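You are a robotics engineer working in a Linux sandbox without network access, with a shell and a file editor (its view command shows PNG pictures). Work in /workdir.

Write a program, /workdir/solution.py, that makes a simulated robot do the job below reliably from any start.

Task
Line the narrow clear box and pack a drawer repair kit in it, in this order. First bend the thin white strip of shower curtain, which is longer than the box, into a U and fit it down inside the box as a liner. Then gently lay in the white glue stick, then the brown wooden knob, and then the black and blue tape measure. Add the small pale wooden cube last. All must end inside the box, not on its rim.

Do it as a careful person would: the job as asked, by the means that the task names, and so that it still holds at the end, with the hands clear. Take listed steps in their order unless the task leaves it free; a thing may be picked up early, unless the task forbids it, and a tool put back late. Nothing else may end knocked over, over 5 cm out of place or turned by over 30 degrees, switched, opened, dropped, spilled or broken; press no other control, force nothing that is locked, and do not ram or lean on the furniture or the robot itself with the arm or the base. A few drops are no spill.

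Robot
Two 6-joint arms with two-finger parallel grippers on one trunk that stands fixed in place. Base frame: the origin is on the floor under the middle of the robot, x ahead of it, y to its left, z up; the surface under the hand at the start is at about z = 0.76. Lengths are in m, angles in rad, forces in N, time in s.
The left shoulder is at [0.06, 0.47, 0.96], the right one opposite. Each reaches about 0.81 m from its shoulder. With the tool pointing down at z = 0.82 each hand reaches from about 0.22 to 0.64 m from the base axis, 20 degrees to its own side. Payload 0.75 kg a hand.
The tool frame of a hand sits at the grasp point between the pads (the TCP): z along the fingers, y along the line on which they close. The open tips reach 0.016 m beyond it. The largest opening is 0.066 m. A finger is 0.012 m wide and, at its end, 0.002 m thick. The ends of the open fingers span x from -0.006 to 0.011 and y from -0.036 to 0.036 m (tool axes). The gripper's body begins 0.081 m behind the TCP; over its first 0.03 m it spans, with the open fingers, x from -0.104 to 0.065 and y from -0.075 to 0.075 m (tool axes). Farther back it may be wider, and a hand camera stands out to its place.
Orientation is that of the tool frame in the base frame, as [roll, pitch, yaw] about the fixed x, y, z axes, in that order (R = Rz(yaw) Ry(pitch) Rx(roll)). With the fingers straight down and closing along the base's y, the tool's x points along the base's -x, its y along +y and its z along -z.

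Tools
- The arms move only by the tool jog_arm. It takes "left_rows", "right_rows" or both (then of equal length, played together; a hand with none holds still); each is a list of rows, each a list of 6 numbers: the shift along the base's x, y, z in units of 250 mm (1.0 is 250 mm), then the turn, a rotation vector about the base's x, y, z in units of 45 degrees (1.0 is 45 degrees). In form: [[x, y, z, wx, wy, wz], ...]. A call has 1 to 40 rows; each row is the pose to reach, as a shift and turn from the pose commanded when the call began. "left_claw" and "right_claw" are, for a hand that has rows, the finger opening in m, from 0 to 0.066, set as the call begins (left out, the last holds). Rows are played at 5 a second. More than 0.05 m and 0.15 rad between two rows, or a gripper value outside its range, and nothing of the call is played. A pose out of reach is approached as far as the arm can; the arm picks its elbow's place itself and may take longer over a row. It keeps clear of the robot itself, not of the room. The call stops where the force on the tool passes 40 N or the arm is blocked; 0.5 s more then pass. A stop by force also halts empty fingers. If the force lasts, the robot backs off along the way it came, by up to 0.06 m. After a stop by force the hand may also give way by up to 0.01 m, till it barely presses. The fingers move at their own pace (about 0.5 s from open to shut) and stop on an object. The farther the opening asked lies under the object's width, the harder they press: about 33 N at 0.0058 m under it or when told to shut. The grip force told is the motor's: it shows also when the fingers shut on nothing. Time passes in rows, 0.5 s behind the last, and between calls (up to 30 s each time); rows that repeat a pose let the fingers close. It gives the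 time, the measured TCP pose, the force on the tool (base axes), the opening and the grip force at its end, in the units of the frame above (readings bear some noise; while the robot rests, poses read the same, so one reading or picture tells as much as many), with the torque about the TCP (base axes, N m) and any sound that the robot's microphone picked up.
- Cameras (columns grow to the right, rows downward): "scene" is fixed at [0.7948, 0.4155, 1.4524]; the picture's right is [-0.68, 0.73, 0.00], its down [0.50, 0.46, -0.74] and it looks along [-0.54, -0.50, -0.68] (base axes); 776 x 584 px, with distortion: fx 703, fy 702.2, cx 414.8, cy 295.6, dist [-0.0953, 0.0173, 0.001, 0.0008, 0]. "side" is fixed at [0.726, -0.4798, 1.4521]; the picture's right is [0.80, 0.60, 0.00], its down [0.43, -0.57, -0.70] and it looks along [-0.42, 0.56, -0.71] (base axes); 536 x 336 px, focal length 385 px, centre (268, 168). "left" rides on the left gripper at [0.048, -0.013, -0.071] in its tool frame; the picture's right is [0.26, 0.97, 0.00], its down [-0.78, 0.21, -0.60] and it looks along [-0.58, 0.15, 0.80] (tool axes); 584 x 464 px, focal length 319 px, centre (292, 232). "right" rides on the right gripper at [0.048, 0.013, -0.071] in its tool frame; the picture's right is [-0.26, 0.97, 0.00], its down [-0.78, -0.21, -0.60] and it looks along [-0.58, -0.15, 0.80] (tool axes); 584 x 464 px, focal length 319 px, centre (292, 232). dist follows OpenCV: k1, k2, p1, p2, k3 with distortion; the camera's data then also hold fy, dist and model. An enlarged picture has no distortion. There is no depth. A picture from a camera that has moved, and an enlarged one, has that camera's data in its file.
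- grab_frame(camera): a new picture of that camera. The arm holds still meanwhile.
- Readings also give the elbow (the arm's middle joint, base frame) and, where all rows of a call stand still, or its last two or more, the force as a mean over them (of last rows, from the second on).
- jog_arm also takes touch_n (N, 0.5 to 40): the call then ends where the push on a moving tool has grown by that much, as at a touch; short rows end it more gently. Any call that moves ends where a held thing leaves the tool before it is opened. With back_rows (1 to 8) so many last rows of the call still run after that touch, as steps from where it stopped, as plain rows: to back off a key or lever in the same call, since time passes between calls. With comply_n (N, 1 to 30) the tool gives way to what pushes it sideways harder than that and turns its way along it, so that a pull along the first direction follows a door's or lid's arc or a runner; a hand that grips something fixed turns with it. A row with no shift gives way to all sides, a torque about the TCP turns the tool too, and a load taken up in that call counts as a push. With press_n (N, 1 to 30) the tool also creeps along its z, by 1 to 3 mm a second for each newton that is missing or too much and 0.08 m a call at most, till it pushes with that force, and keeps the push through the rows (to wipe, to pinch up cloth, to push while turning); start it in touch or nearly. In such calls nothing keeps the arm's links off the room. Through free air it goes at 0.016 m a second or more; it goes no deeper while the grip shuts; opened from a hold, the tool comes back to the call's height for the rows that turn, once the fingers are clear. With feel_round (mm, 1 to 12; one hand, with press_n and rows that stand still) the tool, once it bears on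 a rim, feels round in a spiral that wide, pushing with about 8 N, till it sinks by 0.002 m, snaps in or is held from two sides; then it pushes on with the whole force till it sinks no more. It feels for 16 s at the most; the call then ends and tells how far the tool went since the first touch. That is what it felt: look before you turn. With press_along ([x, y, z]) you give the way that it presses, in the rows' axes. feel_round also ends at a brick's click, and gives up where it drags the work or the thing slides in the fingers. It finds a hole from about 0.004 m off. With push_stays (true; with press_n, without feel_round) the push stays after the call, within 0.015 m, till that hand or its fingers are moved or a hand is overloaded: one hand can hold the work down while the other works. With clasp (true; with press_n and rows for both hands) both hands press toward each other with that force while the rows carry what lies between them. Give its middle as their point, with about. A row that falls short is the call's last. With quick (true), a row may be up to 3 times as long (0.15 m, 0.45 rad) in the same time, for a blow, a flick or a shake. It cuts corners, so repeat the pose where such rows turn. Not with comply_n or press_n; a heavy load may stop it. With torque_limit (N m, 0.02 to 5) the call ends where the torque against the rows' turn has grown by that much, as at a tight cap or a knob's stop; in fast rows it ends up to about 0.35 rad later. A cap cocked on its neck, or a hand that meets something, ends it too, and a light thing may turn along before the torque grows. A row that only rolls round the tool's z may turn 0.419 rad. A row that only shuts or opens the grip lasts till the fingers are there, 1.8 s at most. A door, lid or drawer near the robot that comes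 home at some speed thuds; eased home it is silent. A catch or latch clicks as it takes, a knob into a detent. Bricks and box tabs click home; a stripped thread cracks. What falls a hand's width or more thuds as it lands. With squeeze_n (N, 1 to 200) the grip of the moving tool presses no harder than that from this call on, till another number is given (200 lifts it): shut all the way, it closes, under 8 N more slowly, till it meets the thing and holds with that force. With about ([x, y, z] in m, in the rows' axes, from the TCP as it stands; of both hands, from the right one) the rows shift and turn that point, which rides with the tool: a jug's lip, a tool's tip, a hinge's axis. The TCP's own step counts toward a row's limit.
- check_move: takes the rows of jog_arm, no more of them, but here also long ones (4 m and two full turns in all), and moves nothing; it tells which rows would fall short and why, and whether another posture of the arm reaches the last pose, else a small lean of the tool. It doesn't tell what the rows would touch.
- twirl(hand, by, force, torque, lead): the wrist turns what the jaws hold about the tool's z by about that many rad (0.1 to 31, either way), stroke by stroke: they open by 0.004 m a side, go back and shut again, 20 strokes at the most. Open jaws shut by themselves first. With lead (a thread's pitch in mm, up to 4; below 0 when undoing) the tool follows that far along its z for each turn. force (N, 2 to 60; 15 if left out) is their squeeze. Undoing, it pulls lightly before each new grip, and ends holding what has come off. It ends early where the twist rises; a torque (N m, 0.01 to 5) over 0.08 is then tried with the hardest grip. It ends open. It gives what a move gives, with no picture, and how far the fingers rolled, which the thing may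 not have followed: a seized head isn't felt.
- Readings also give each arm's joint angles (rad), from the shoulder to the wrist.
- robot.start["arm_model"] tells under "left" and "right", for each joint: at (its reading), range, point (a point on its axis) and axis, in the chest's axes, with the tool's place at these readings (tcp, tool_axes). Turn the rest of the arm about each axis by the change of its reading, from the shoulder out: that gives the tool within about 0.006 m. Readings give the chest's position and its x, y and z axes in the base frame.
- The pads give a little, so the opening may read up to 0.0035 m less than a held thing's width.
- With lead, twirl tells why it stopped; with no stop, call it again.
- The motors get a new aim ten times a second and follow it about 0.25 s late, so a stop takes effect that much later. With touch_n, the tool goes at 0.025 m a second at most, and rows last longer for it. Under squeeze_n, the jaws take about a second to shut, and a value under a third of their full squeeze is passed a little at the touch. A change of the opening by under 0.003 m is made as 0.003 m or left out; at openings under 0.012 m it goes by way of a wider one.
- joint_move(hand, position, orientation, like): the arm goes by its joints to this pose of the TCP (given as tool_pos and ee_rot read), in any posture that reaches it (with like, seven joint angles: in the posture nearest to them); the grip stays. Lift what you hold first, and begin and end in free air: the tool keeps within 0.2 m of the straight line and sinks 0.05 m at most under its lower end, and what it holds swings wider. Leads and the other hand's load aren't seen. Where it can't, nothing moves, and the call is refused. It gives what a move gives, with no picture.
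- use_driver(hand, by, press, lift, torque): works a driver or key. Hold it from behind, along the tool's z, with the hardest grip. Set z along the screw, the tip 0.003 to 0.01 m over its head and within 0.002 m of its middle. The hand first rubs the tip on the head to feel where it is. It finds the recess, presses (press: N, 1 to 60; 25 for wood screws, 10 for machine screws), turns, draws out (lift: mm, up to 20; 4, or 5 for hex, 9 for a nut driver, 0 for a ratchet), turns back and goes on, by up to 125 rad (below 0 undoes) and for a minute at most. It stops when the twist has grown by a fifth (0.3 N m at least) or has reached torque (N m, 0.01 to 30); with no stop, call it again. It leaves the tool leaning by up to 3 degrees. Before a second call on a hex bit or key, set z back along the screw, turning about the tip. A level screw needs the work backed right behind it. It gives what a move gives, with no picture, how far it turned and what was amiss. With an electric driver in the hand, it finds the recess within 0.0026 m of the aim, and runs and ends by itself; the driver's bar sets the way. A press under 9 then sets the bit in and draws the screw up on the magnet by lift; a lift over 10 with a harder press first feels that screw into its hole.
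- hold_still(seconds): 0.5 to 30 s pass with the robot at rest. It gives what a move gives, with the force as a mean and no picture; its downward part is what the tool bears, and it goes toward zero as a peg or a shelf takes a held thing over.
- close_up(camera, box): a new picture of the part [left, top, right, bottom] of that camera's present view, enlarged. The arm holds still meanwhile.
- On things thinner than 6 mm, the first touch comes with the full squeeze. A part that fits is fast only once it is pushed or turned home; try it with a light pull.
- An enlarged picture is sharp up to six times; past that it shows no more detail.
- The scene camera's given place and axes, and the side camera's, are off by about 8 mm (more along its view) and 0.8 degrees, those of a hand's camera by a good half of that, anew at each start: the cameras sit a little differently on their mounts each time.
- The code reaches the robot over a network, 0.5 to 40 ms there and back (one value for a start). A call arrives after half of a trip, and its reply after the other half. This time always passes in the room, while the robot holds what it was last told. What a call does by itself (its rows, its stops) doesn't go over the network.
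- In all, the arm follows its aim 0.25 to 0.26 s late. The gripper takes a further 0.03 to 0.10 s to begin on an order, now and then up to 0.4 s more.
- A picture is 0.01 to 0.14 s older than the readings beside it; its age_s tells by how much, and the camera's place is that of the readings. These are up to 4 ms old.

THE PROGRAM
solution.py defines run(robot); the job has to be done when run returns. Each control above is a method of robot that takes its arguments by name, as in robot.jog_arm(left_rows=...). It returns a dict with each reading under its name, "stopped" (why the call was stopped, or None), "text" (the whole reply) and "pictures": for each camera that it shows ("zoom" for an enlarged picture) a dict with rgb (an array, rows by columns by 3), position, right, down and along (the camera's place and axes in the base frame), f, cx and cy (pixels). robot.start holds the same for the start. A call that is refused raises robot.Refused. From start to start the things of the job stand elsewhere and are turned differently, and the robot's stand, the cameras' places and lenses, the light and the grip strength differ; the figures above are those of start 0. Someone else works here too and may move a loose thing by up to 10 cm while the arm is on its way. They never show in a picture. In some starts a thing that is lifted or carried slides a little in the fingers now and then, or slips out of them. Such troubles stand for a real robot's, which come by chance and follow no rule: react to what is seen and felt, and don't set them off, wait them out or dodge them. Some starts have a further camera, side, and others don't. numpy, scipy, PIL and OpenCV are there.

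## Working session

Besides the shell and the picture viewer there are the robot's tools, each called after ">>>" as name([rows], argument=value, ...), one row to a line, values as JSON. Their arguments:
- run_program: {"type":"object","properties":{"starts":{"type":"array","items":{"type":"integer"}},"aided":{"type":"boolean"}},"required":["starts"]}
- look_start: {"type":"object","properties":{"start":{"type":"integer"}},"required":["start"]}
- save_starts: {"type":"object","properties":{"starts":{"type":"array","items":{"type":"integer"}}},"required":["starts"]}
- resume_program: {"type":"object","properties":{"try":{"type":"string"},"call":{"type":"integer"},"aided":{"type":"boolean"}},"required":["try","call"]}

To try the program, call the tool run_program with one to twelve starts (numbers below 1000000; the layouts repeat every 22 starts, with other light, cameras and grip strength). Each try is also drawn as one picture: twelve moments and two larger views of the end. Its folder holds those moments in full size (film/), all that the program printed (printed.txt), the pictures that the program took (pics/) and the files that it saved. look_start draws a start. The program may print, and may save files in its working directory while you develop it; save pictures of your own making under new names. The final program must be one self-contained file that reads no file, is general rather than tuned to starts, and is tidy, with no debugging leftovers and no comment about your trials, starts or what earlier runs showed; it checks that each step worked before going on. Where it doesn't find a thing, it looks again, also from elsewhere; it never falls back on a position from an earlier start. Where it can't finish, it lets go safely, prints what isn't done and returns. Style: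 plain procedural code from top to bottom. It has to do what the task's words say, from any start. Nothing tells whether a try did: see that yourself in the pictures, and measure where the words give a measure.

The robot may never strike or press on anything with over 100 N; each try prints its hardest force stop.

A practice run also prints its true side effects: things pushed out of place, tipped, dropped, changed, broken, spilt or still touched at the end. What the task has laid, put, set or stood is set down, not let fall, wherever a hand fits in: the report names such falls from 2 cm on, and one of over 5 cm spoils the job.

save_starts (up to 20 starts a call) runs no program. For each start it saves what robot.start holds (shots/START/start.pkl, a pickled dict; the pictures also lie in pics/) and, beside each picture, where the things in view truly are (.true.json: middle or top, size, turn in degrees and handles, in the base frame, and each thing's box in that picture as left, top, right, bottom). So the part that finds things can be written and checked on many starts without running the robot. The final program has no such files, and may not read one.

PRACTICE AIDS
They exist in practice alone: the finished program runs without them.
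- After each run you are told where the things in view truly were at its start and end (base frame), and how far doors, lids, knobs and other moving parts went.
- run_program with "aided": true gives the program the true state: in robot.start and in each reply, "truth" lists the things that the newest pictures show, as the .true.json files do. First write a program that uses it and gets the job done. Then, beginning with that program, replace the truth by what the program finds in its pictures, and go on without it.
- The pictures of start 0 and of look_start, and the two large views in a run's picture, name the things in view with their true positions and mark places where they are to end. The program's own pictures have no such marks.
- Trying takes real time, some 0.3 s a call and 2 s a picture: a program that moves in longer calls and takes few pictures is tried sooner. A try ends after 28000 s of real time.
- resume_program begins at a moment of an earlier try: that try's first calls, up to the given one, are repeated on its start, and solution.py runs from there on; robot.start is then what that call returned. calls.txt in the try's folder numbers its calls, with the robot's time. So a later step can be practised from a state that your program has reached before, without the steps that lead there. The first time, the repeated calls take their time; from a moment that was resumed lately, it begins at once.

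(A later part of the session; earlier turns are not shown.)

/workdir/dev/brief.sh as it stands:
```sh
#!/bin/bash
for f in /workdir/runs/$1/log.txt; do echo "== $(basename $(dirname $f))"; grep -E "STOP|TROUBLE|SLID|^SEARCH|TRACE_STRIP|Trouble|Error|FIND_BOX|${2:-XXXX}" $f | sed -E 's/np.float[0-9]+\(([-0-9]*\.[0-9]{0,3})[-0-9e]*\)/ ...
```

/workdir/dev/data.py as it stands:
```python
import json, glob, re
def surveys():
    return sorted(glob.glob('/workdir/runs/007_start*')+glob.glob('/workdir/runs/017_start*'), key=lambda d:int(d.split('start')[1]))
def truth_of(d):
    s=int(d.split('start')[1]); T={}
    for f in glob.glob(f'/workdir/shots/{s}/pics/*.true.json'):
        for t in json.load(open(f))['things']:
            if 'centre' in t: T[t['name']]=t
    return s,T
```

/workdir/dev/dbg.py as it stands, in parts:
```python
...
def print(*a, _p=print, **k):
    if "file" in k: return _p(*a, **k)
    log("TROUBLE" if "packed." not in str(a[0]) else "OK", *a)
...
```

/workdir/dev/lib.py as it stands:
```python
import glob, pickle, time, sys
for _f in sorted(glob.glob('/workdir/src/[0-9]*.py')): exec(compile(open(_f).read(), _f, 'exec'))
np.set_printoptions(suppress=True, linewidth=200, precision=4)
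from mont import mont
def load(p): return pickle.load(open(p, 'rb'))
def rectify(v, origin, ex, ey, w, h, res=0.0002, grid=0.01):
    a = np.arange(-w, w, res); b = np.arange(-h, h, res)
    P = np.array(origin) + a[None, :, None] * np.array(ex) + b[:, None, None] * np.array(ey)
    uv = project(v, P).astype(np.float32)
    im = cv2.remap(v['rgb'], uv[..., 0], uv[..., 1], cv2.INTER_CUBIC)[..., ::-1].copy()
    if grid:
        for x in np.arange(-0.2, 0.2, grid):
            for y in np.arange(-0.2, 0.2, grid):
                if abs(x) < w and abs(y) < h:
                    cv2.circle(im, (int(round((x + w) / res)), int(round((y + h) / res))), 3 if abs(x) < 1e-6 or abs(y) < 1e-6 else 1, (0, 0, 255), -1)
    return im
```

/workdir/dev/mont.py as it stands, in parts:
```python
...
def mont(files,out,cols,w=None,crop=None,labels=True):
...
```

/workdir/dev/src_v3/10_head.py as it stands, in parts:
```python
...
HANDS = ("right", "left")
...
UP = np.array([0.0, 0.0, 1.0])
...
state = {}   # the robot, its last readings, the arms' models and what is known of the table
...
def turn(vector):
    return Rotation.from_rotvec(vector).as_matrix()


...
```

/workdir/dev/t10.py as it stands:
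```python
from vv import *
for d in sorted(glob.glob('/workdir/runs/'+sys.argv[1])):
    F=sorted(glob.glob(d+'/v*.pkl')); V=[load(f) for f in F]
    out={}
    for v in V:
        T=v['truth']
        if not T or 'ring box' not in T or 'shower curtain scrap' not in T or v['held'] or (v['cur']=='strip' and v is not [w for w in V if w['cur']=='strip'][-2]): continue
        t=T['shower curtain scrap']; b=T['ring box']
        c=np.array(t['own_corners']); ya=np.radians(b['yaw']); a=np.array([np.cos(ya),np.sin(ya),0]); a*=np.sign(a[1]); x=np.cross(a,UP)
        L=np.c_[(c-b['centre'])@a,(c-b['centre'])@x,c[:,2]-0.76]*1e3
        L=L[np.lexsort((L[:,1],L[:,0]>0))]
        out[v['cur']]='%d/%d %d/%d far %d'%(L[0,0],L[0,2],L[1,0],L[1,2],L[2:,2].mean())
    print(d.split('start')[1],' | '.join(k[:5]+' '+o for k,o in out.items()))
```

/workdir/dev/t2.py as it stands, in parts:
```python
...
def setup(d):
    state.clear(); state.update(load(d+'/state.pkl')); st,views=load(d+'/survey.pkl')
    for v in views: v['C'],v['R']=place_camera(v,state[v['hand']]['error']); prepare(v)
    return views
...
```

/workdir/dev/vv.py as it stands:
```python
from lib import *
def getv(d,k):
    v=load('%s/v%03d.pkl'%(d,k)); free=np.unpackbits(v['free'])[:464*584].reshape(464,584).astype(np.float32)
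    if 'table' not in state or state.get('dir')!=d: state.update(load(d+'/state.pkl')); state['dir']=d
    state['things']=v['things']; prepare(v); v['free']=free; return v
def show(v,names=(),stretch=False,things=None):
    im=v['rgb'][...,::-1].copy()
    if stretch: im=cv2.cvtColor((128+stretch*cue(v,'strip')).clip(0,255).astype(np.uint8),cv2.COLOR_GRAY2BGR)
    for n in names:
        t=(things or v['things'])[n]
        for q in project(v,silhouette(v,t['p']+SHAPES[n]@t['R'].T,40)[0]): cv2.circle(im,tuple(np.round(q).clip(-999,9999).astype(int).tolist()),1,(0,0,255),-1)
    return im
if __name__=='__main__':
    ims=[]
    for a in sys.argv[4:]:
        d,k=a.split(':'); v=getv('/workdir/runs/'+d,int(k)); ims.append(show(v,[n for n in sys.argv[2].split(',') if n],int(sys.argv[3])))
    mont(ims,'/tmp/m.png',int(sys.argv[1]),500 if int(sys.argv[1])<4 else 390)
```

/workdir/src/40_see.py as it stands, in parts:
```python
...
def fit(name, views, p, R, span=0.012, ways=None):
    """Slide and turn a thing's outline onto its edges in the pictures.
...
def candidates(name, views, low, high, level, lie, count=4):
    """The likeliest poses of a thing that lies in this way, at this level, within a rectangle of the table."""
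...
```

>>> run_program(starts=[60,61,62,63,64,65,66,67,68,69,70,71], aided=true)

```text
start 60: the program ran to its end; ended at 260 s after 174 calls; force stops 0; side effects: none; picture: runs/033_start60/film.png
truly, at the start (base frame, m): shower curtain scrap middle [0.42, -0.15, 0.761], its own corners [[0.314, -0.128, 0.76], [0.318, -0.188, 0.76], [0.526, -0.172, 0.76], [0.522, -0.112, 0.76]], 100% lying open; ring box top [0.464, 0.084, 0.764], turned 84.0 degrees; glue stick middle [0.33, 0.05, 0.774], turned 0.0 degrees; old wooden knob middle [0.356, 0.228, 0.773], turned 144.0 degrees; tape measure middle [0.467, 0.341, 0.793], turned 160.0 degrees; wooden block middle [0.325, -0.266, 0.772], turned 86.0 degrees; ring box middle [0.464, 0.084, 0.79], turned 84.0 degrees; trial board middle [0.33, 0.05, 0.764], turned -90.0 degrees; gem cluster middle [0.574, -0.128, 0.763], turned -15.0 degrees; gem cluster middle [0.602, -0.066, 0.763], turned -70.0 degrees; black gem middle [0.582, 0.255, 0.767], turned 67.0 degrees; clear gem middle [0.586, 0.138, 0.767], turned 155.0 degrees; orange gem middle [0.58, 0.292, 0.767], turned 91.0 degrees; clear gem middle [0.578, 0.113, 0.767], turned -137.0 degrees; blue dish middle [0.605, 0.275, 0.773], turned -90.0 degrees; black gem middle [0.602, 0.281, 0.767], turned -136.0 degrees
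truly, at the end (base frame, m): shower curtain scrap middle [0.462, 0.08, 0.78], its own corners [[0.441, 0.016, 0.808], [0.468, 0.007, 0.808], [0.497, 0.144, 0.823], [0.441, 0.148, 0.821]], 71% lying open; ring box top [0.463, 0.081, 0.764], turned 84.0 degrees; glue stick middle [0.33, 0.05, 0.774], turned 0.0 degrees; old wooden knob middle [0.356, 0.228, 0.773], turned 144.0 degrees; tape measure middle [0.467, 0.341, 0.793], turned 160.0 degrees; wooden block middle [0.325, -0.266, 0.772], turned 86.0 degrees; ring box middle [0.463, 0.081, 0.79], turned 84.0 degrees; gem cluster middle [0.574, -0.128, 0.763], turned -15.0 degrees; gem cluster middle [0.602, -0.066, 0.763], turned -70.0 degrees; trial board middle [0.33, 0.05, 0.764], turned -90.0 degrees; gem cluster middle [0.587, -0.287, 0.763], turned 40.0 degrees; orange gem middle [0.58, 0.292, 0.767], turned 91.0 degrees; clear gem middle [0.599, 0.097, 0.767], turned -8.0 degrees; clear gem middle [0.578, 0.113, 0.767], turned -137.0 degrees; black gem middle [0.582, 0.255, 0.767], turned 67.0 degrees; black gem middle [0.602, 0.281, 0.767], turned -136.0 degrees

start 61: the program ran to its end; ended at 159 s after 116 calls; force stops 0; side effects: none; picture: runs/033_start61/film.png
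truly, at the start (base frame, m): shower curtain scrap middle [0.37, -0.2, 0.761], its own corners [[0.264, -0.178, 0.76], [0.268, -0.238, 0.76], [0.476, -0.222, 0.76], [0.472, -0.162, 0.76]], 100% lying open; ring box top [0.4, 0.0, 0.764], turned -90.0 degrees; glue stick middle [0.28, 0.0, 0.774], turned 0.0 degrees; old wooden knob middle [0.421, 0.265, 0.773], turned -40.0 degrees; tape measure middle [0.395, 0.163, 0.793], turned 1.0 degrees; wooden block middle [0.285, -0.27, 0.772], turned 115.0 degrees; ring box middle [0.4, 0.0, 0.79], turned -90.0 degrees; trial board middle [0.28, 0.0, 0.764], turned -90.0 degrees; gem cluster middle [0.524, -0.178, 0.763], turned -15.0 degrees; gem cluster middle [0.552, -0.116, 0.763], turned -70.0 degrees; clear gem middle [0.528, 0.063, 0.767], turned -137.0 degrees; clear gem middle [0.549, 0.047, 0.767], turned -8.0 degrees; gem cluster middle [0.537, -0.337, 0.763], turned 40.0 degrees; clear gem middle [0.536, 0.088, 0.767], turned 154.0 degrees; clear gem middle [0.557, 0.071, 0.767], turned -133.0 degrees; white dish middle [0.555, 0.075, 0.773], turned -90.0 degrees
truly, at the end (base frame, m): shower curtain scrap middle [0.397, 0.002, 0.781], its own corners [[0.37, -0.059, 0.784], [0.419, -0.067, 0.77], [0.421, 0.07, 0.823], [0.365, 0.058, 0.823]], 68% lying open; ring box top [0.4, -0.002, 0.764], turned -90.0 degrees; glue stick middle [0.28, 0.0, 0.774], turned 0.0 degrees; old wooden knob middle [0.421, 0.265, 0.773], turned -40.0 degrees; tape measure middle [0.395, 0.163, 0.793], turned 1.0 degrees; wooden block middle [0.245, -0.308, 0.772], turned 119.0 degrees; ring box middle [0.4, -0.002, 0.79], turned -90.0 degrees; trial board middle [0.28, 0.0, 0.764], turned -90.0 degrees; clear gem middle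 [0.528, 0.063, 0.767], turned -137.0 degrees; clear gem middle [0.549, 0.047, 0.767], turned -8.0 degrees; gem cluster middle [0.552, -0.116, 0.763], turned -70.0 degrees; clear gem middle [0.536, 0.088, 0.767], turned 154.0 degrees; gem cluster middle [0.524, -0.178, 0.763], turned -15.0 degrees; white dish middle [0.555, 0.075, 0.773], turned -90.0 degrees; clear gem middle [0.557, 0.071, 0.767], turned -133.0 degrees; clear gem middle [0.564, 0.093, 0.767], turned -67.0 degrees

start 62: the program ran to its end; ended at 153 s after 110 calls; force stops 0; side effects: none; picture: runs/033_start62/film.png
truly, at the start (base frame, m): shower curtain scrap middle [0.37, -0.15, 0.761], its own corners [[0.264, -0.128, 0.76], [0.268, -0.188, 0.76], [0.476, -0.172, 0.76], [0.472, -0.112, 0.76]], 100% lying open; ring box top [0.403, 0.059, 0.764], turned -87.0 degrees; glue stick middle [0.28, 0.05, 0.774], turned 0.0 degrees; old wooden knob middle [0.274, 0.209, 0.773], turned 106.0 degrees; tape measure middle [0.395, 0.269, 0.793], turned 14.0 degrees; wooden block middle [0.383, -0.279, 0.772], turned -165.0 degrees; ring box middle [0.403, 0.059, 0.79], turned -87.0 degrees; trial board middle [0.28, 0.05, 0.764], turned -90.0 degrees; gem cluster middle [0.524, -0.128, 0.763], turned -15.0 degrees; black gem middle [0.532, 0.255, 0.767], turned 67.0 degrees; orange gem middle [0.53, 0.292, 0.767], turned 91.0 degrees; clear gem middle [0.536, 0.138, 0.767], turned 155.0 degrees; clear gem middle [0.528, 0.113, 0.767], turned -137.0 degrees; gem cluster middle [0.552, -0.066, 0.763], turned -70.0 degrees; blue dish middle [0.555, 0.275, 0.773], turned -90.0 degrees; black gem middle [0.552, 0.281, 0.767], turned -136.0 degrees
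truly, at the end (base frame, m): shower curtain scrap middle [0.404, 0.05, 0.779], its own corners [[0.38, -0.006, 0.802], [0.428, -0.005, 0.785], [0.426, 0.123, 0.798], [0.372, 0.119, 0.802]], 67% lying open; ring box top [0.403, 0.059, 0.764], turned -87.0 degrees; glue stick middle [0.28, 0.05, 0.774], turned 0.0 degrees; old wooden knob middle [0.274, 0.209, 0.773], turned 106.0 degrees; tape measure middle [0.395, 0.269, 0.793], turned 14.0 degrees; wooden block middle [0.383, -0.279, 0.772], turned -165.0 degrees; ring box middle [0.403, 0.059, 0.79], turned -87.0 degrees; trial board middle [0.28, 0.05, 0.764], turned -90.0 degrees; gem cluster middle [0.552, -0.066, 0.763], turned -70.0 degrees; gem cluster middle [0.524, -0.128, 0.763], turned -15.0 degrees; clear gem middle [0.528, 0.113, 0.767], turned -137.0 degrees; clear gem middle [0.549, 0.097, 0.767], turned -8.0 degrees; clear gem middle [0.536, 0.138, 0.767], turned 155.0 degrees; clear gem middle [0.557, 0.121, 0.767], turned -133.0 degrees; white dish middle [0.555, 0.125, 0.773], turned -90.0 degrees; clear gem middle [0.564, 0.143, 0.767], turned -67.0 degrees
truly, parts that move: glue gun switch slides from 0 (shut) to 10 (open) mm: 0 at the start, 0 to 0 on the way, 0 at the end

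start 63: the program ran to its end; ended at 170 s after 123 calls; force stops 0; side effects: none; picture: runs/033_start63/film.png
truly, at the start (base frame, m): shower curtain scrap middle [0.37, -0.2, 0.761], its own corners [[0.264, -0.178, 0.76], [0.268, -0.238, 0.76], [0.476, -0.222, 0.76], [0.472, -0.162, 0.76]], 100% lying open; ring box top [0.4, 0.0, 0.764], turned -90.0 degrees; glue stick middle [0.28, 0.0, 0.774], turned 0.0 degrees; old wooden knob middle [0.277, 0.273, 0.773], turned -178.0 degrees; tape measure middle [0.39, 0.215, 0.793], turned 145.0 degrees; wooden block middle [0.305, -0.344, 0.772], turned -66.0 degrees; ring box middle [0.4, 0.0, 0.79], turned -90.0 degrees; trial board middle [0.28, 0.0, 0.764], turned -90.0 degrees; gem cluster middle [0.524, -0.178, 0.763], turned -15.0 degrees; gem cluster middle [0.552, -0.116, 0.763], turned -70.0 degrees; clear gem middle [0.528, 0.063, 0.767], turned -137.0 degrees; clear gem middle [0.536, 0.088, 0.767], turned 155.0 degrees; black gem middle [0.532, 0.205, 0.767], turned 67.0 degrees; clear gem middle [0.549, 0.047, 0.767], turned -8.0 degrees; orange gem middle [0.53, 0.242, 0.767], turned 91.0 degrees; white dish middle [0.555, 0.075, 0.773], turned -90.0 degrees
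truly, at the end (base frame, m): shower curtain scrap middle [0.399, 0.0, 0.779], its own corners [[0.377, -0.068, 0.807], [0.419, -0.072, 0.807], [0.428, 0.066, 0.823], [0.371, 0.064, 0.821]], 71% lying open; ring box top [0.4, 0.0, 0.764], turned -90.0 degrees; glue stick middle [0.28, 0.0, 0.774], turned 0.0 degrees; old wooden knob middle [0.277, 0.273, 0.773], turned -178.0 degrees; tape measure middle [0.39, 0.215, 0.793], turned 145.0 degrees; wooden block middle [0.305, -0.344, 0.772], turned -66.0 degrees; ring box middle [0.4, 0.0, 0.79], turned -90.0 degrees; trial board middle [0.28, 0.0, 0.764], turned -90.0 degrees; clear gem middle [0.528, 0.063, 0.767], turned -137.0 degrees; clear gem middle [0.549, 0.047, 0.767], turned -8.0 degrees; gem cluster middle [0.552, -0.116, 0.763], turned -70.0 degrees; clear gem middle [0.536, 0.088, 0.767], turned 155.0 degrees; white dish middle [0.555, 0.075, 0.773], turned -90.0 degrees; gem cluster middle [0.524, -0.178, 0.763], turned -15.0 degrees; clear gem middle [0.557, 0.071, 0.767], turned -133.0 degrees; clear gem middle [0.564, 0.093, 0.767], turned -67.0 degrees

start 64: the program ran to its end; ended at 168 s after 122 calls; force stops 0; side effects: none; picture: runs/033_start64/film.png
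truly, at the start (base frame, m): shower curtain scrap middle [0.42, -0.15, 0.761], its own corners [[0.314, -0.128, 0.76], [0.318, -0.188, 0.76], [0.526, -0.172, 0.76], [0.522, -0.112, 0.76]], 100% lying open; ring box top [0.45, 0.05, 0.764], turned -90.0 degrees; glue stick middle [0.33, 0.05, 0.774], turned 0.0 degrees; old wooden knob middle [0.487, 0.22, 0.773], turned 54.0 degrees; tape measure middle [0.43, 0.337, 0.793], turned -75.0 degrees; wooden block middle [0.352, -0.364, 0.772], turned -122.0 degrees; ring box middle [0.45, 0.05, 0.79], turned -90.0 degrees; trial board middle [0.33, 0.05, 0.764], turned -90.0 degrees; gem cluster middle [0.574, -0.128, 0.763], turned -15.0 degrees; black gem middle [0.582, 0.255, 0.767], turned 67.0 degrees; orange gem middle [0.58, 0.292, 0.767], turned 91.0 degrees; blue dish middle [0.605, 0.275, 0.773], turned -90.0 degrees; black gem middle [0.602, 0.281, 0.767], turned -136.0 degrees; orange gem middle [0.609, 0.259, 0.767], turned -83.0 degrees; clear gem middle [0.586, 0.138, 0.767], turned 155.0 degrees; gem cluster middle [0.602, -0.066, 0.763], turned -70.0 degrees
truly, at the end (base frame, m): shower curtain scrap middle [0.448, 0.057, 0.78], its own corners [[0.428, -0.017, 0.794], [0.471, -0.02, 0.801], [0.472, 0.123, 0.829], [0.416, 0.111, 0.83]], 70% lying open; ring box top [0.45, 0.05, 0.764], turned -90.0 degrees; glue stick middle [0.33, 0.05, 0.774], turned 0.0 degrees; old wooden knob middle [0.487, 0.22, 0.773], turned 54.0 degrees; tape measure middle [0.43, 0.337, 0.793], turned -75.0 degrees; wooden block middle [0.352, -0.364, 0.772], turned -122.0 degrees; ring box middle [0.45, 0.05, 0.79], turned -90.0 degrees; gem cluster middle [0.574, -0.128, 0.763], turned -15.0 degrees; gem cluster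 middle [0.602, -0.066, 0.763], turned -70.0 degrees; trial board middle [0.33, 0.05, 0.764], turned -90.0 degrees; clear gem middle [0.599, 0.097, 0.767], turned -8.0 degrees; clear gem middle [0.578, 0.113, 0.767], turned -137.0 degrees; gem cluster middle [0.587, -0.287, 0.763], turned 40.0 degrees; clear gem middle [0.607, 0.121, 0.767], turned -133.0 degrees; white dish middle [0.605, 0.125, 0.773], turned -90.0 degrees; clear gem middle [0.586, 0.138, 0.767], turned 155.0 degrees
truly, parts that move: glue gun switch slides from 0 (shut) to 10 (open) mm: 0 at the start, 0 to 0 on the way, 0 at the end

start 65: the program crashed; ended at 171 s after 135 calls; force stops 0; side effects: none; picture: runs/033_start65/film.png
truly, at the start (base frame, m): shower curtain scrap middle [0.37, -0.2, 0.761], its own corners [[0.264, -0.178, 0.76], [0.268, -0.238, 0.76], [0.476, -0.222, 0.76], [0.472, -0.162, 0.76]], 100% lying open; ring box top [0.424, -0.019, 0.764], turned 97.0 degrees; glue stick middle [0.28, 0.0, 0.774], turned 0.0 degrees; old wooden knob middle [0.459, 0.112, 0.773], turned -105.0 degrees; tape measure middle [0.445, 0.201, 0.793], turned -79.0 degrees; wooden block middle [0.444, -0.358, 0.772], turned 120.0 degrees; ring box middle [0.424, -0.019, 0.79], turned 97.0 degrees; trial board middle [0.28, 0.0, 0.764], turned -90.0 degrees; clear gem middle [0.528, 0.063, 0.767], turned -137.0 degrees; clear gem middle [0.536, 0.088, 0.767], turned 155.0 degrees; black gem middle [0.532, 0.205, 0.767], turned 67.0 degrees; white dish middle [0.555, 0.075, 0.773], turned -90.0 degrees; clear gem middle [0.549, 0.047, 0.767], turned -8.0 degrees; gem cluster middle [0.524, -0.178, 0.763], turned -15.0 degrees; clear gem middle [0.557,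 0.071, 0.767], turned -133.0 degrees; clear gem middle [0.564, 0.093, 0.767], turned -67.0 degrees
truly, at the end (base frame, m): shower curtain scrap middle [0.37, -0.2, 0.761], its own corners [[0.264, -0.178, 0.76], [0.268, -0.238, 0.76], [0.476, -0.222, 0.76], [0.472, -0.162, 0.76]], 100% lying open; ring box top [0.424, -0.019, 0.764], turned 97.0 degrees; glue stick middle [0.28, 0.0, 0.774], turned 0.0 degrees; old wooden knob middle [0.459, 0.112, 0.773], turned -105.0 degrees; tape measure middle [0.445, 0.201, 0.793], turned -79.0 degrees; wooden block middle [0.444, -0.358, 0.772], turned 120.0 degrees; ring box middle [0.424, -0.019, 0.79], turned 97.0 degrees; green dish middle [0.555, 0.375, 0.773], turned -90.0 degrees; orange gem middle [0.53, 0.242, 0.767], turned 91.0 degrees; blue gem middle [0.563, 0.252, 0.767], turned -90.0 degrees; black gem middle [0.532, 0.205, 0.767], turned 67.0 degrees; black gem middle [0.552, 0.231, 0.767], turned -136.0 degrees; blue dish middle [0.555, 0.225, 0.773], turned -90.0 degrees; orange gem middle [0.559, 0.209, 0.767], turned -83.0 degrees; gem cluster middle [0.537, -0.337, 0.763], turned 40.0 degrees; black gem middle [0.579, 0.223, 0.767], turned 165.0 degrees
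truly, parts that move: glue gun switch slides from 0 (shut) to 10 (open) mm: 0 at the start, 0 to 0 on the way, 0 at the end
Traceback (most recent call last):
  File "solution.py", line 1409, in run
    try: _run(Spy(robot))
         ~~~~^^^^^^^^^^^^
  File "solution.py", line 1419, in main
    look_over_table()
    ~~~~~~~~~~~~~~~^^
  File "solution.py", line 1292, in look_over_table
    if name not in state["things"] and search(name) != name:
                                       ~~~~~~^^^^^^
  File "solution.py", line 1391, in f
    r = g(*a, **k)
  File "solution.py", line 903, in search
    raise Trouble("the %s is not to be seen" % name)
<run_path>.Trouble: the box is not to be seen

start 66: the program crashed; ended at 621 s after 370 calls; force stops 2, the hardest at 45 N; side effects: none; picture: runs/033_start66/film.png
truly, at the start (base frame, m): shower curtain scrap middle [0.37, -0.2, 0.761], its own corners [[0.264, -0.178, 0.76], [0.268, -0.238, 0.76], [0.476, -0.222, 0.76], [0.472, -0.162, 0.76]], 100% lying open; ring box top [0.4, 0.0, 0.764], turned -90.0 degrees; glue stick middle [0.28, 0.0, 0.774], turned 0.0 degrees; old wooden knob middle [0.42, 0.259, 0.773], turned -31.0 degrees; tape measure middle [0.333, 0.239, 0.793], turned -162.0 degrees; wooden block middle [0.459, -0.262, 0.772], turned -40.0 degrees; ring box middle [0.4, 0.0, 0.79], turned -90.0 degrees; trial board middle [0.28, 0.0, 0.764], turned -90.0 degrees; clear gem middle [0.528, 0.063, 0.767], turned -137.0 degrees; clear gem middle [0.536, 0.088, 0.767], turned 154.0 degrees; black gem middle [0.532, 0.205, 0.767], turned 67.0 degrees; orange gem middle [0.53, 0.242, 0.767], turned 91.0 degrees; white dish middle [0.555, 0.075, 0.773], turned -90.0 degrees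; clear gem middle [0.557, 0.071, 0.767], turned -133.0 degrees; clear gem middle [0.549, 0.047, 0.767], turned -8.0 degrees; clear gem middle [0.564, 0.093, 0.767], turned -67.0 degrees
truly, at the end (base frame, m): shower curtain scrap middle [0.291, -0.214, 0.769], its own corners [[0.363, -0.244, 0.773], [0.365, -0.199, 0.76], [0.274, -0.189, 0.761], [0.255, -0.24, 0.76]], 59% lying open; ring box top [0.4, 0.0, 0.764], turned -90.0 degrees; glue stick middle [0.28, 0.0, 0.774], turned 0.0 degrees; old wooden knob middle [0.42, 0.259, 0.773], turned -31.0 degrees; tape measure middle [0.333, 0.239, 0.793], turned -162.0 degrees; wooden block middle [0.459, -0.262, 0.772], turned -40.0 degrees; ring box middle [0.4, 0.0, 0.79], turned -90.0 degrees; trial board middle [0.28, 0.0, 0.764], turned -90.0 degrees; gem cluster middle [0.524, -0.178, 0.763], turned -15.0 degrees; gem cluster middle [0.552, -0.116, 0.763], turned -70.0 degrees; gem cluster middle [0.537, -0.337, 0.763], turned 40.0 degrees; clear gem middle [0.528, 0.063, 0.767], turned -137.0 degrees; clear gem middle [0.549, 0.047, 0.767], turned -8.0 degrees; green dish middle [0.555, 0.375, 0.773], turned -90.0 degrees; orange gem middle [0.53, 0.242, 0.767], turned 91.0 degrees; clear gem middle [0.536, 0.088, 0.767], turned 154.0 degrees
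Traceback (most recent call last):
  File "solution.py", line 1409, in run
    try: _run(Spy(robot))
         ~~~~^^^^^^^^^^^^
  File "solution.py", line 1432, in main
    line_box()
    ~~~~~~~~^^
  File "solution.py", line 1391, in f
    r = g(*a, **k)
  File "solution.py", line 1129, in line_box
    raise Trouble("the strip could not be laid in")
<run_path>.Trouble: the strip could not be laid in

start 67: the program ran to its end; ended at 227 s after 150 calls; force stops 0; side effects: none; picture: runs/033_start67/film.png
truly, at the start (base frame, m): shower curtain scrap middle [0.37, -0.2, 0.761], its own corners [[0.264, -0.178, 0.76], [0.268, -0.238, 0.76], [0.476, -0.222, 0.76], [0.472, -0.162, 0.76]], 100% lying open; ring box top [0.4, 0.0, 0.764], turned -90.0 degrees; glue stick middle [0.28, 0.0, 0.774], turned 0.0 degrees; old wooden knob middle [0.28, 0.208, 0.773], turned 29.0 degrees; tape measure middle [0.42, 0.253, 0.793], turned -13.0 degrees; wooden block middle [0.287, -0.392, 0.772], turned 116.0 degrees; ring box middle [0.4, 0.0, 0.79], turned -90.0 degrees; trial board middle [0.28, 0.0, 0.764], turned -90.0 degrees; clear gem middle [0.528, 0.063, 0.767], turned -137.0 degrees; clear gem middle [0.536, 0.088, 0.767], turned 155.0 degrees; black gem middle [0.532, 0.205, 0.767], turned 67.0 degrees; gem cluster middle [0.524, -0.178, 0.763], turned -15.0 degrees; white dish middle [0.555, 0.075, 0.773], turned -90.0 degrees; clear gem middle [0.549, 0.047, 0.767], turned -8.0 degrees; clear gem middle [0.557, 0.071, 0.767], turned -133.0 degrees; orange gem middle [0.53, 0.242, 0.767], turned 91.0 degrees
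truly, at the end (base frame, m): shower curtain scrap middle [0.397, 0.002, 0.78], its own corners [[0.378, -0.068, 0.799], [0.408, -0.073, 0.802], [0.424, 0.07, 0.825], [0.368, 0.062, 0.824]], 71% lying open; ring box top [0.4, 0.0, 0.764], turned -90.0 degrees; glue stick middle [0.28, 0.0, 0.774], turned 0.0 degrees; old wooden knob middle [0.28, 0.208, 0.773], turned 29.0 degrees; tape measure middle [0.42, 0.253, 0.793], turned -13.0 degrees; wooden block middle [0.287, -0.392, 0.772], turned 116.0 degrees; ring box middle [0.4, 0.0, 0.79], turned -90.0 degrees; trial board middle [0.28, 0.0, 0.764], turned -90.0 degrees; clear gem middle [0.528, 0.063, 0.767], turned -137.0 degrees; clear gem middle [0.549, 0.047, 0.767], turned -8.0 degrees; gem cluster middle [0.552, -0.116, 0.763], turned -70.0 degrees; clear gem middle [0.536, 0.088, 0.767], turned 155.0 degrees; gem cluster middle [0.524, -0.178, 0.763], turned -15.0 degrees; white dish middle [0.555, 0.075, 0.773], turned -90.0 degrees; clear gem middle [0.557, 0.071, 0.767], turned -133.0 degrees; clear gem middle [0.564, 0.093, 0.767], turned -67.0 degrees

start 68: the program crashed; ended at 311 s after 212 calls; force stops 0; side effects: none; picture: runs/033_start68/film.png
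truly, at the start (base frame, m): shower curtain scrap middle [0.37, -0.2, 0.761], its own corners [[0.264, -0.178, 0.76], [0.268, -0.238, 0.76], [0.476, -0.222, 0.76], [0.472, -0.162, 0.76]], 100% lying open; ring box top [0.407, 0.002, 0.764], turned -97.0 degrees; glue stick middle [0.28, 0.0, 0.774], turned 0.0 degrees; old wooden knob middle [0.307, 0.18, 0.773], turned 177.0 degrees; tape measure middle [0.407, 0.311, 0.793], turned 20.0 degrees; wooden block middle [0.342, -0.266, 0.772], turned 161.0 degrees; ring box middle [0.407, 0.002, 0.79], turned -97.0 degrees; trial board middle [0.28, 0.0, 0.764], turned -90.0 degrees; gem cluster middle [0.524, -0.178, 0.763], turned -15.0 degrees; black gem middle [0.532, 0.205, 0.767], turned 67.0 degrees; gem cluster middle [0.552, -0.116, 0.763], turned -70.0 degrees; clear gem middle [0.536, 0.088, 0.767], turned 155.0 degrees; clear gem middle [0.528, 0.063, 0.767], turned -137.0 degrees; orange gem middle [0.53, 0.242, 0.767], turned 91.0 degrees; blue dish middle [0.555, 0.225, 0.773], turned -90.0 degrees; white dish middle [0.555, 0.075, 0.773], turned -90.0 degrees
truly, at the end (base frame, m): shower curtain scrap middle [0.437, 0.111, 0.77], its own corners [[0.429, 0.159, 0.768], [0.471, 0.15, 0.786], [0.455, 0.087, 0.762], [0.397, 0.075, 0.76]], 42% lying open; ring box top [0.407, 0.002, 0.764], turned -97.0 degrees; glue stick middle [0.28, 0.0, 0.774], turned 0.0 degrees; old wooden knob middle [0.307, 0.18, 0.773], turned 177.0 degrees; tape measure middle [0.407, 0.311, 0.793], turned 20.0 degrees; wooden block middle [0.342, -0.266, 0.772], turned 161.0 degrees; ring box middle [0.407, 0.002, 0.79], turned -97.0 degrees; gem cluster middle [0.537, -0.337, 0.763], turned 40.0 degrees; gem cluster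 middle [0.562, -0.395, 0.763], turned -82.0 degrees; gem cluster middle [0.524, -0.178, 0.763], turned -15.0 degrees; green dish middle [0.555, 0.375, 0.773], turned -90.0 degrees; orange gem middle [0.53, 0.242, 0.767], turned 91.0 degrees; black gem middle [0.532, 0.205, 0.767], turned 67.0 degrees; black gem middle [0.552, 0.231, 0.767], turned -136.0 degrees; blue gem middle [0.563, 0.252, 0.767], turned -90.0 degrees; blue dish middle [0.555, 0.225, 0.773], turned -90.0 degrees
Traceback (most recent call last):
  File "solution.py", line 1409, in run
    try: _run(Spy(robot))
         ~~~~^^^^^^^^^^^^
  File "solution.py", line 1432, in main
    line_box()
    ~~~~~~~~^^
  File "solution.py", line 1391, in f
    r = g(*a, **k)
  File "solution.py", line 1128, in line_box
    name = search(name)
  File "solution.py", line 1391, in f
    r = g(*a, **k)
  File "solution.py", line 903, in search
    raise Trouble("the %s is not to be seen" % name)
<run_path>.Trouble: the folded strip is not to be seen

start 69: the program crashed; ended at 480 s after 328 calls; force stops 0; side effects: none; picture: runs/033_start69/film.png
truly, at the start (base frame, m): shower curtain scrap middle [0.37, -0.2, 0.761], its own corners [[0.264, -0.178, 0.76], [0.268, -0.238, 0.76], [0.476, -0.222, 0.76], [0.472, -0.162, 0.76]], 100% lying open; ring box top [0.404, 0.019, 0.764], turned 97.0 degrees; glue stick middle [0.28, 0.0, 0.774], turned 0.0 degrees; old wooden knob middle [0.393, 0.16, 0.773], turned 146.0 degrees; tape measure middle [0.322, 0.232, 0.793], turned -104.0 degrees; wooden block middle [0.235, -0.369, 0.772], turned 129.0 degrees; ring box middle [0.404, 0.019, 0.79], turned 97.0 degrees; trial board middle [0.28, 0.0, 0.764], turned -90.0 degrees;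 gem cluster middle [0.524, -0.178, 0.763], turned -15.0 degrees; gem cluster middle [0.552, -0.116, 0.763], turned -70.0 degrees; clear gem middle [0.528, 0.063, 0.767], turned -137.0 degrees; clear gem middle [0.549, 0.047, 0.767], turned -8.0 degrees; gem cluster middle [0.537, -0.337, 0.763], turned 40.0 degrees; clear gem middle [0.536, 0.088, 0.767], turned 154.0 degrees; black gem middle [0.532, 0.205, 0.767], turned 67.0 degrees; white dish middle [0.555, 0.075, 0.773], turned -90.0 degrees
truly, at the end (base frame, m): shower curtain scrap middle [0.403, 0.013, 0.776], its own corners [[0.424, 0.082, 0.786], [0.379, 0.087, 0.782], [0.386, -0.05, 0.818], [0.432, -0.052, 0.815]], 65% lying open; ring box top [0.404, 0.019, 0.764], turned 97.0 degrees; glue stick middle [0.28, 0.0, 0.774], turned 0.0 degrees; old wooden knob middle [0.393, 0.16, 0.773], turned 146.0 degrees; tape measure middle [0.322, 0.232, 0.793], turned -104.0 degrees; wooden block middle [0.235, -0.369, 0.772], turned 129.0 degrees; ring box middle [0.404, 0.019, 0.79], turned 97.0 degrees; trial board middle [0.28, 0.0, 0.764], turned -90.0 degrees; clear gem middle [0.528, 0.063, 0.767], turned -137.0 degrees; clear gem middle [0.536, 0.088, 0.767], turned 154.0 degrees; clear gem middle [0.549, 0.047, 0.767], turned -8.0 degrees; white dish middle [0.555, 0.075, 0.773], turned -90.0 degrees; clear gem middle [0.557, 0.071, 0.767], turned -133.0 degrees; clear gem middle [0.564, 0.093, 0.767], turned -67.0 degrees; black gem middle [0.532, 0.205, 0.767], turned 67.0 degrees; clear gem middle [0.585, 0.077, 0.767], turned -128.0 degrees
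Traceback (most recent call last):
  File "solution.py", line 1409, in run
    try: _run(Spy(robot))
         ~~~~^^^^^^^^^^^^
  File "solution.py", line 1432, in main
    line_box()
    ~~~~~~~~^^
  File "solution.py", line 1391, in f
    r = g(*a, **k)
  File "solution.py", line 1129, in line_box
    raise Trouble("the strip could not be laid in")
<run_path>.Trouble: the strip could not be laid in

start 70: the program crashed; ended at 495 s after 310 calls; force stops 0; side effects: none; picture: runs/033_start70/film.png
truly, at the start (base frame, m): shower curtain scrap middle [0.42, -0.25, 0.761], its own corners [[0.314, -0.228, 0.76], [0.318, -0.288, 0.76], [0.526, -0.272, 0.76], [0.522, -0.212, 0.76]], 100% lying open; ring box top [0.45, -0.05, 0.764], turned -90.0 degrees; glue stick middle [0.33, -0.05, 0.774], turned 0.0 degrees; old wooden knob middle [0.356, 0.239, 0.773], turned 145.0 degrees; tape measure middle [0.447, 0.085, 0.793], turned 90.0 degrees; wooden block middle [0.446, -0.483, 0.772], turned -96.0 degrees; ring box middle [0.45, -0.05, 0.79], turned -90.0 degrees; trial board middle [0.33, -0.05, 0.764], turned -90.0 degrees; gem cluster middle [0.574, -0.228, 0.763], turned -15.0 degrees; clear gem middle [0.578, 0.013, 0.767], turned -137.0 degrees; clear gem middle [0.586, 0.038, 0.767], turned 155.0 degrees; gem cluster middle [0.602, -0.166, 0.763], turned -70.0 degrees; black gem middle [0.582, 0.155, 0.767], turned 67.0 degrees; clear gem middle [0.599, -0.003, 0.767], turned -8.0 degrees; white dish middle [0.605, 0.025, 0.773], turned -90.0 degrees; clear gem middle [0.607, 0.021, 0.767], turned -133.0 degrees
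truly, at the end (base frame, m): shower curtain scrap middle [0.377, -0.265, 0.765], its own corners [[0.447, -0.285, 0.767], [0.449, -0.237, 0.76], [0.375, -0.249, 0.76], [0.357, -0.3, 0.76]], 58% lying open; ring box top [0.45, -0.05, 0.764], turned -90.0 degrees; glue stick middle [0.33, -0.05, 0.774], turned 0.0 degrees; old wooden knob middle [0.356, 0.239, 0.773], turned 145.0 degrees; tape measure middle [0.447, 0.085, 0.793], turned 90.0 degrees; wooden block middle [0.446, -0.483, 0.772], turned -96.0 degrees; ring box middle [0.45, -0.05, 0.79], turned -90.0 degrees; gem cluster middle [0.587, -0.387, 0.763], turned 40.0 degrees; gem cluster middle [0.612, -0.445, 0.763], turned -82.0 degrees; gem cluster middle [0.574, -0.228, 0.763], turned -15.0 degrees; trial board middle [0.33, -0.05, 0.764], turned -90.0 degrees; green dish middle [0.605, 0.325, 0.773], turned -90.0 degrees; gem cluster middle [0.602, -0.166, 0.763], turned -70.0 degrees; orange gem middle [0.58, 0.192, 0.767], turned 91.0 degrees
Traceback (most recent call last):
  File "solution.py", line 1409, in run
    try: _run(Spy(robot))
         ~~~~^^^^^^^^^^^^
  File "solution.py", line 1432, in main
    line_box()
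    ~~~~~~~~^^
  File "solution.py", line 1391, in f
    r = g(*a, **k)
  File "solution.py", line 1128, in line_box
    name = search(name)
  File "solution.py", line 1391, in f
    r = g(*a, **k)
  File "solution.py", line 903, in search
    raise Trouble("the %s is not to be seen" % name)
<run_path>.Trouble: the folded strip is not to be seen

start 71: the program crashed; ended at 518 s after 310 calls; force stops 2, the hardest at 40 N; side effects: none; picture: runs/033_start71/film.png
truly, at the start (base frame, m): shower curtain scrap middle [0.37, -0.2, 0.761], its own corners [[0.264, -0.178, 0.76], [0.268, -0.238, 0.76], [0.476, -0.222, 0.76], [0.472, -0.162, 0.76]], 100% lying open; ring box top [0.412, -0.018, 0.764], turned 98.0 degrees; glue stick middle [0.28, 0.0, 0.774], turned 0.0 degrees; old wooden knob middle [0.256, 0.269, 0.773], turned -5.0 degrees; tape measure middle [0.416, 0.145, 0.793], turned 153.0 degrees; wooden block middle [0.296, -0.331, 0.772], turned -88.0 degrees; ring box middle [0.412, -0.018, 0.79], turned 98.0 degrees; trial board middle [0.28, 0.0, 0.764], turned -90.0 degrees; clear gem middle [0.528, 0.063, 0.767], turned -137.0 degrees; clear gem middle [0.536, 0.088, 0.767], turned 154.0 degrees; black gem middle [0.532, 0.205, 0.767], turned 67.0 degrees; white dish middle [0.555, 0.075, 0.773], turned -90.0 degrees; clear gem middle [0.549, 0.047, 0.767], turned -8.0 degrees; clear gem middle [0.557, 0.071, 0.767], turned -133.0 degrees; clear gem middle [0.564, 0.093, 0.767], turned -67.0 degrees; orange gem middle [0.53, 0.242, 0.767], turned 91.0 degrees
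truly, at the end (base frame, m): shower curtain scrap middle [0.295, -0.209, 0.773], its own corners [[0.314, -0.183, 0.774], [0.32, -0.231, 0.767], [0.303, -0.24, 0.76], [0.295, -0.188, 0.76]], 33% lying open; ring box top [0.412, -0.018, 0.764], turned 98.0 degrees; glue stick middle [0.28, 0.0, 0.774], turned 0.0 degrees; old wooden knob middle [0.256, 0.269, 0.773], turned -5.0 degrees; tape measure middle [0.414, 0.142, 0.793], turned 148.0 degrees; wooden block middle [0.296, -0.331, 0.772], turned -88.0 degrees; ring box middle [0.412, -0.018, 0.79], turned 98.0 degrees; black gem middle [0.535, 0.207, 0.767], turned 67.0 degrees; orange gem middle [0.533, 0.244, 0.767], turned 91.0 degrees; blue dish middle [0.558, 0.227, 0.773], turned -90.0 degrees; black gem middle [0.555, 0.233, 0.767], turned -136.0 degrees; orange gem middle [0.562, 0.211, 0.767], turned -83.0 degrees; clear gem middle [0.536, 0.088, 0.767], turned 154.0 degrees; blue gem middle [0.564, 0.252, 0.767], turned -89.0 degrees; black gem middle [0.58, 0.223, 0.767], turned 165.0 degrees; clear gem middle [0.528, 0.063, 0.767], turned -137.0 degrees
Traceback (most recent call last):
  File "solution.py", line 1409, in run
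    try: _run(Spy(robot))
         ~~~~^^^^^^^^^^^^
  File "solution.py", line 1432, in main
    line_box()
    ~~~~~~~~^^
  File "solution.py", line 1391, in f
    r = g(*a, **k)
  File "solution.py", line 1129, in line_box
    raise Trouble("the strip could not be laid in")
<run_path>.Trouble: the strip could not be laid in
```

```bash
cd /workdir && dev/brief.sh '033*' 'VARIANT'; cd dev; OMP_NUM_THREADS=1 python3 t10.py '033*'
```

```text
== 033_start60
VARIANT path 0 deep 0 respread 0;STOP call 84 stopped in row 4 (right hand): the held thing left the tool;(-0.023, 0.342);(-0.011, 0.070);TROUBLE Lining the box: the strip does not lie straight over the box;SEARCH strip #117;SEARCH -> strip;(-0.001, 0.998);(0.003, 0.999);(-0.001, 0.999);
== 033_start61
VARIANT path 1 deep 0 respread 0;(-0.008, 0.999);(-0.011, 0.999);(0.003, 0.957);
== 033_start62
VARIANT path 2 deep 0 respread 0;(-0.005, 0.999);(-0.001, 0.999);(0.001, 0.997);
== 033_start63
VARIANT path 0 deep 1 respread 0;(0.013, 0.999);(-0.001, 0.999);(0.001, 0.999);(-0.001, 0.985);
== 033_start64
VARIANT path 1 deep 1 respread 0;(0.016, 0.998);(0.003, 0.999);(0.003, 0.999);(0.004, 0.984);
== 033_start65
SEARCH box #73;    raise Trouble("the %s is not to be seen" % name);<run_path>.Trouble: the box is not to be seen;
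== 033_start66
VARIANT path 0 deep 0 respread 1;TROUBLE Lining the box: deliberate;SEARCH strip #93;SEARCH -> folded strip;SEARCH folded strip #123;SEARCH -> folded strip;SEARCH folded strip #152;SEARCH -> strip;TROUBLE Lining the box: the left arm was stopped: out of reach;SEARCH strip #190;SEARCH -> folded strip;TROUBLE Lining the box: the fingers did not get a fold of the strip;SEARCH folded strip #210;SEARCH -> folded strip;STOP call 230 stopped in row 1 (right hand): the force on the tool passed its limit at 40 N ;SEARCH folded strip #237;SEARCH -> strip;TROUBLE Lining the box: the left arm was stopped: out of reach;SEARCH strip #263;SEARCH -> folded strip;STOP call 333 stopped in row 1 (right hand): the force on the tool passed its limit at 45 N ;SEARCH folded strip #341;SEARCH -> strip;    raise Trouble("the strip could not be laid in");<run_path>.Trouble: the strip could not be laid in;
== 033_start67
VARIANT path 1 deep 0 respread 1;TROUBLE Lining the box: deliberate;SEARCH strip #92;SEARCH -> strip;(-0.001, 0.999);(-0.001, 0.999);(0.001, 0.967);
== 033_start68
VARIANT path 2 deep 0 respread 1;TROUBLE Lining the box: the strip slipped out of the fingers;SEARCH strip #88;SEARCH -> folded strip;TROUBLE Lining the box: the left arm was stopped: out of reach;SEARCH folded strip #129;SEARCH -> folded strip;TROUBLE Lining the box: no arm reaches an end of the strip;SEARCH folded strip #150;    raise Trouble("the %s is not to be seen" % name);<run_path>.Trouble: the folded strip is not to be seen;
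== 033_start69
VARIANT path 0 deep 1 respread 1;TROUBLE Lining the box: deliberate;SEARCH strip #93;SEARCH -> strip;TROUBLE Lining the box: the strip is not where it was;SEARCH strip #116;SEARCH -> folded strip;SEARCH folded strip #155;SEARCH -> strip;TROUBLE Lining the box: the fingers did not get a fold of the strip;SEARCH strip #183;SEARCH -> strip;TROUBLE Lining the box: the right arm was stopped: out of reach;SEARCH strip #209;SEARCH -> strip;(0.016, 0.863);(4.163, 0.938);(0.022, -0.101);(0.003, 0.277);TROUBLE Lining the box: the strip does not lie along the box's floor;SEARCH strip #272;SEARCH -> folded strip;TROUBLE Lining the box: no arm reaches an end of the strip;SEARCH folded strip #295;SEARCH -> folded strip;TROUBLE Lining the box: no arm reaches an end of the strip;SEARCH folded strip #318;SEARCH -> folded strip;    raise Trouble("the strip could not be laid in");<run_path>.Trouble: the strip could not be laid in;
== 033_start70
VARIANT path 1 deep 1 respread 1;TROUBLE Lining the box: deliberate;SEARCH strip #94;SEARCH -> folded strip;TROUBLE Lining the box: the fingers did not get a fold of the strip;SEARCH folded strip #118;SEARCH -> folded strip;SEARCH folded strip #151;SEARCH -> folded strip;TROUBLE Lining the box: the left arm was stopped: out of reach;SEARCH folded strip #183;SEARCH -> folded strip;STOP call 215 stopped in row 4 (right hand): the held thing left the tool;TROUBLE Lining the box: the fingers did not get a fold of the strip;SEARCH folded strip #217;SEARCH -> folded strip;TROUBLE Lining the box: the left arm was stopped: out of reach;SEARCH folded strip #250;    raise Trouble("the %s is not to be seen" % name);<run_path>.Trouble: the folded strip is not to be seen;
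== 033_start71
VARIANT path 2 deep 1 respread 1;TROUBLE Lining the box: deliberate;SEARCH strip #93;SEARCH -> folded strip;TROUBLE Lining the box: the fingers did not get a fold of the strip;SEARCH folded strip #120;SEARCH -> folded strip;STOP call 140 stopped in row 1 (left hand): the force on the tool passed its limit at 40 N ;TROUBLE Lining the box: the fingers did not get a fold of the strip;SEARCH folded strip #142;SEARCH -> folded strip;STOP call 160 stopped in row 1 (left hand): the force on the tool passed its limit at 40 N ;SEARCH folded strip #167;SEARCH -> folded strip;SEARCH folded strip #197;SEARCH -> folded strip;SEARCH folded strip #228;SEARCH -> folded strip;SEARCH folded strip #272;SEARCH -> folded strip;TROUBLE Lining the box: the fingers did not get a fold of the strip;SEARCH folded strip #298;SEARCH -> folded strip;    raise Trouble("the strip could not be laid in");<run_path>.Trouble: the strip could not be laid in;
60 strip -66/48 -73/48 far 61 | after -66/48 -73/48 far 61
61 strip -56/24 -65/10 far 62 | after -56/24 -65/10 far 62
62 strip -63/42 -65/25 far 40 | after -63/42 -65/25 far 40
63 strip -68/47 -72/47 far 61 | after -68/47 -72/47 far 61
64 strip -67/34 -70/41 far 69 | after -67/34 -70/41 far 69Traceback (most recent call last):
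  File "/workdir/dev/t10.py", line 13, in <module>
    print(d.split('start')[1],' | '.join(k[:5]+' '+o for k,o in out.items()))
                              ~~~~~~~~~~^^^^^^^^^^^^^^^^^^^^^^^^^^^^^^^^^^^^
  File "/workdir/dev/t10.py", line 13, in <genexpr>
    print(d.split('start')[1],' | '.join(k[:5]+' '+o for k,o in out.items()))
                                         ~^^^^
TypeError: 'NoneType' object is not subscriptable
```

```bash
cd /workdir/dev; grep -E "find|SEARCH" ../runs/033_start65/log.txt | head; cat > /tmp/a.py <<'E'
import sys; sys.path.insert(0,'/workdir/dev')
from t2 import *
from vv import show
V=setup('/workdir/runs/033_start65'); state['things']={}
print(state['table'],[state[h]['error'].round(3) for h in HANDS])
for p,R in candidates('box',V,(0.2,-0.56),(0.6,0.46),state['table'],np.eye(3)):
    f=fit('box',V,p,R); print(p,f['p'],f['clear'],f['sides'],f['seen'])
f=fit('box',V,np.array([0.424,-0.019,state['table']]),turn(np.radians(97)*UP)); print(f)
mont([show(V[k],['box'],things={'box':f}) for k in (0,2,4,12,14,16)],'/tmp/m.png',3,500)
E
OMP_NUM_THREADS=1 python3 /tmp/a.py
```

```text
find box 24 None
find strip 24 None
find stick 24 None
find knob 24 (array([0.4516, 0.116 , 0.7704]), np.float64(171.9), np.float64(0.5), np.float64(11.1))
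find tape 24 (array([0.4388, 0.2065, 0.7704]), np.float64(101.8), np.float64(0.47), np.float64(11.0))
find cube 24 None
SEARCH box #73
find box 3 None
find box 3 None
find box 7 None
0.7703999999999966 [array([ 0.022, -0.002, -0.01 , -0.018, -0.015, -0.023,  0.002,  0.005, -0.006, -0.006,  0.   ,  0.002]), array([ 0.005, -0.004, -0.001, -0.052,  0.05 ,  0.057,  0.002,  0.   , -0.002,  0.002, -0.001, -0.012])]
[ 0.416  -0.012   0.7704] [ 0.4186 -0.0149  0.7704] 0.6051424034730222 [0.6112 0.657  0.4509 0.625 ] 9.348593425750733
[ 0.272  -0.04    0.7704] [ 0.2778 -0.0356  0.7704] 0.43671149210549587 [0.0602 0.5165 0.2928 0.6526] 5.828625488281251
[0.41   0.016  0.7704] [ 0.417  -0.0062  0.7704] 0.5176791770534986 [0.2657 0.6337 0.3802 0.6325] 9.481350326538088
[ 0.32   -0.018   0.7704] [ 0.3335 -0.0199  0.7704] 0.3048669776654751 [0.0753 0.2322 0.1098 0.5795] 7.508135223388673
{'p': array([ 0.4184, -0.015 ,  0.7704]), 'R': array([[-0.152 , -0.9884,  0.    ],
       [ 0.9884, -0.152 ,  0.    ],
       [ 0.    ,  0.    ,  1.    ]]), 'clear': np.float64(0.6057606625510409), 'sides': array([0.6052, 0.6558, 0.4593, 0.626 ]), 'seen': np.float64(9.361540222167969)}
```

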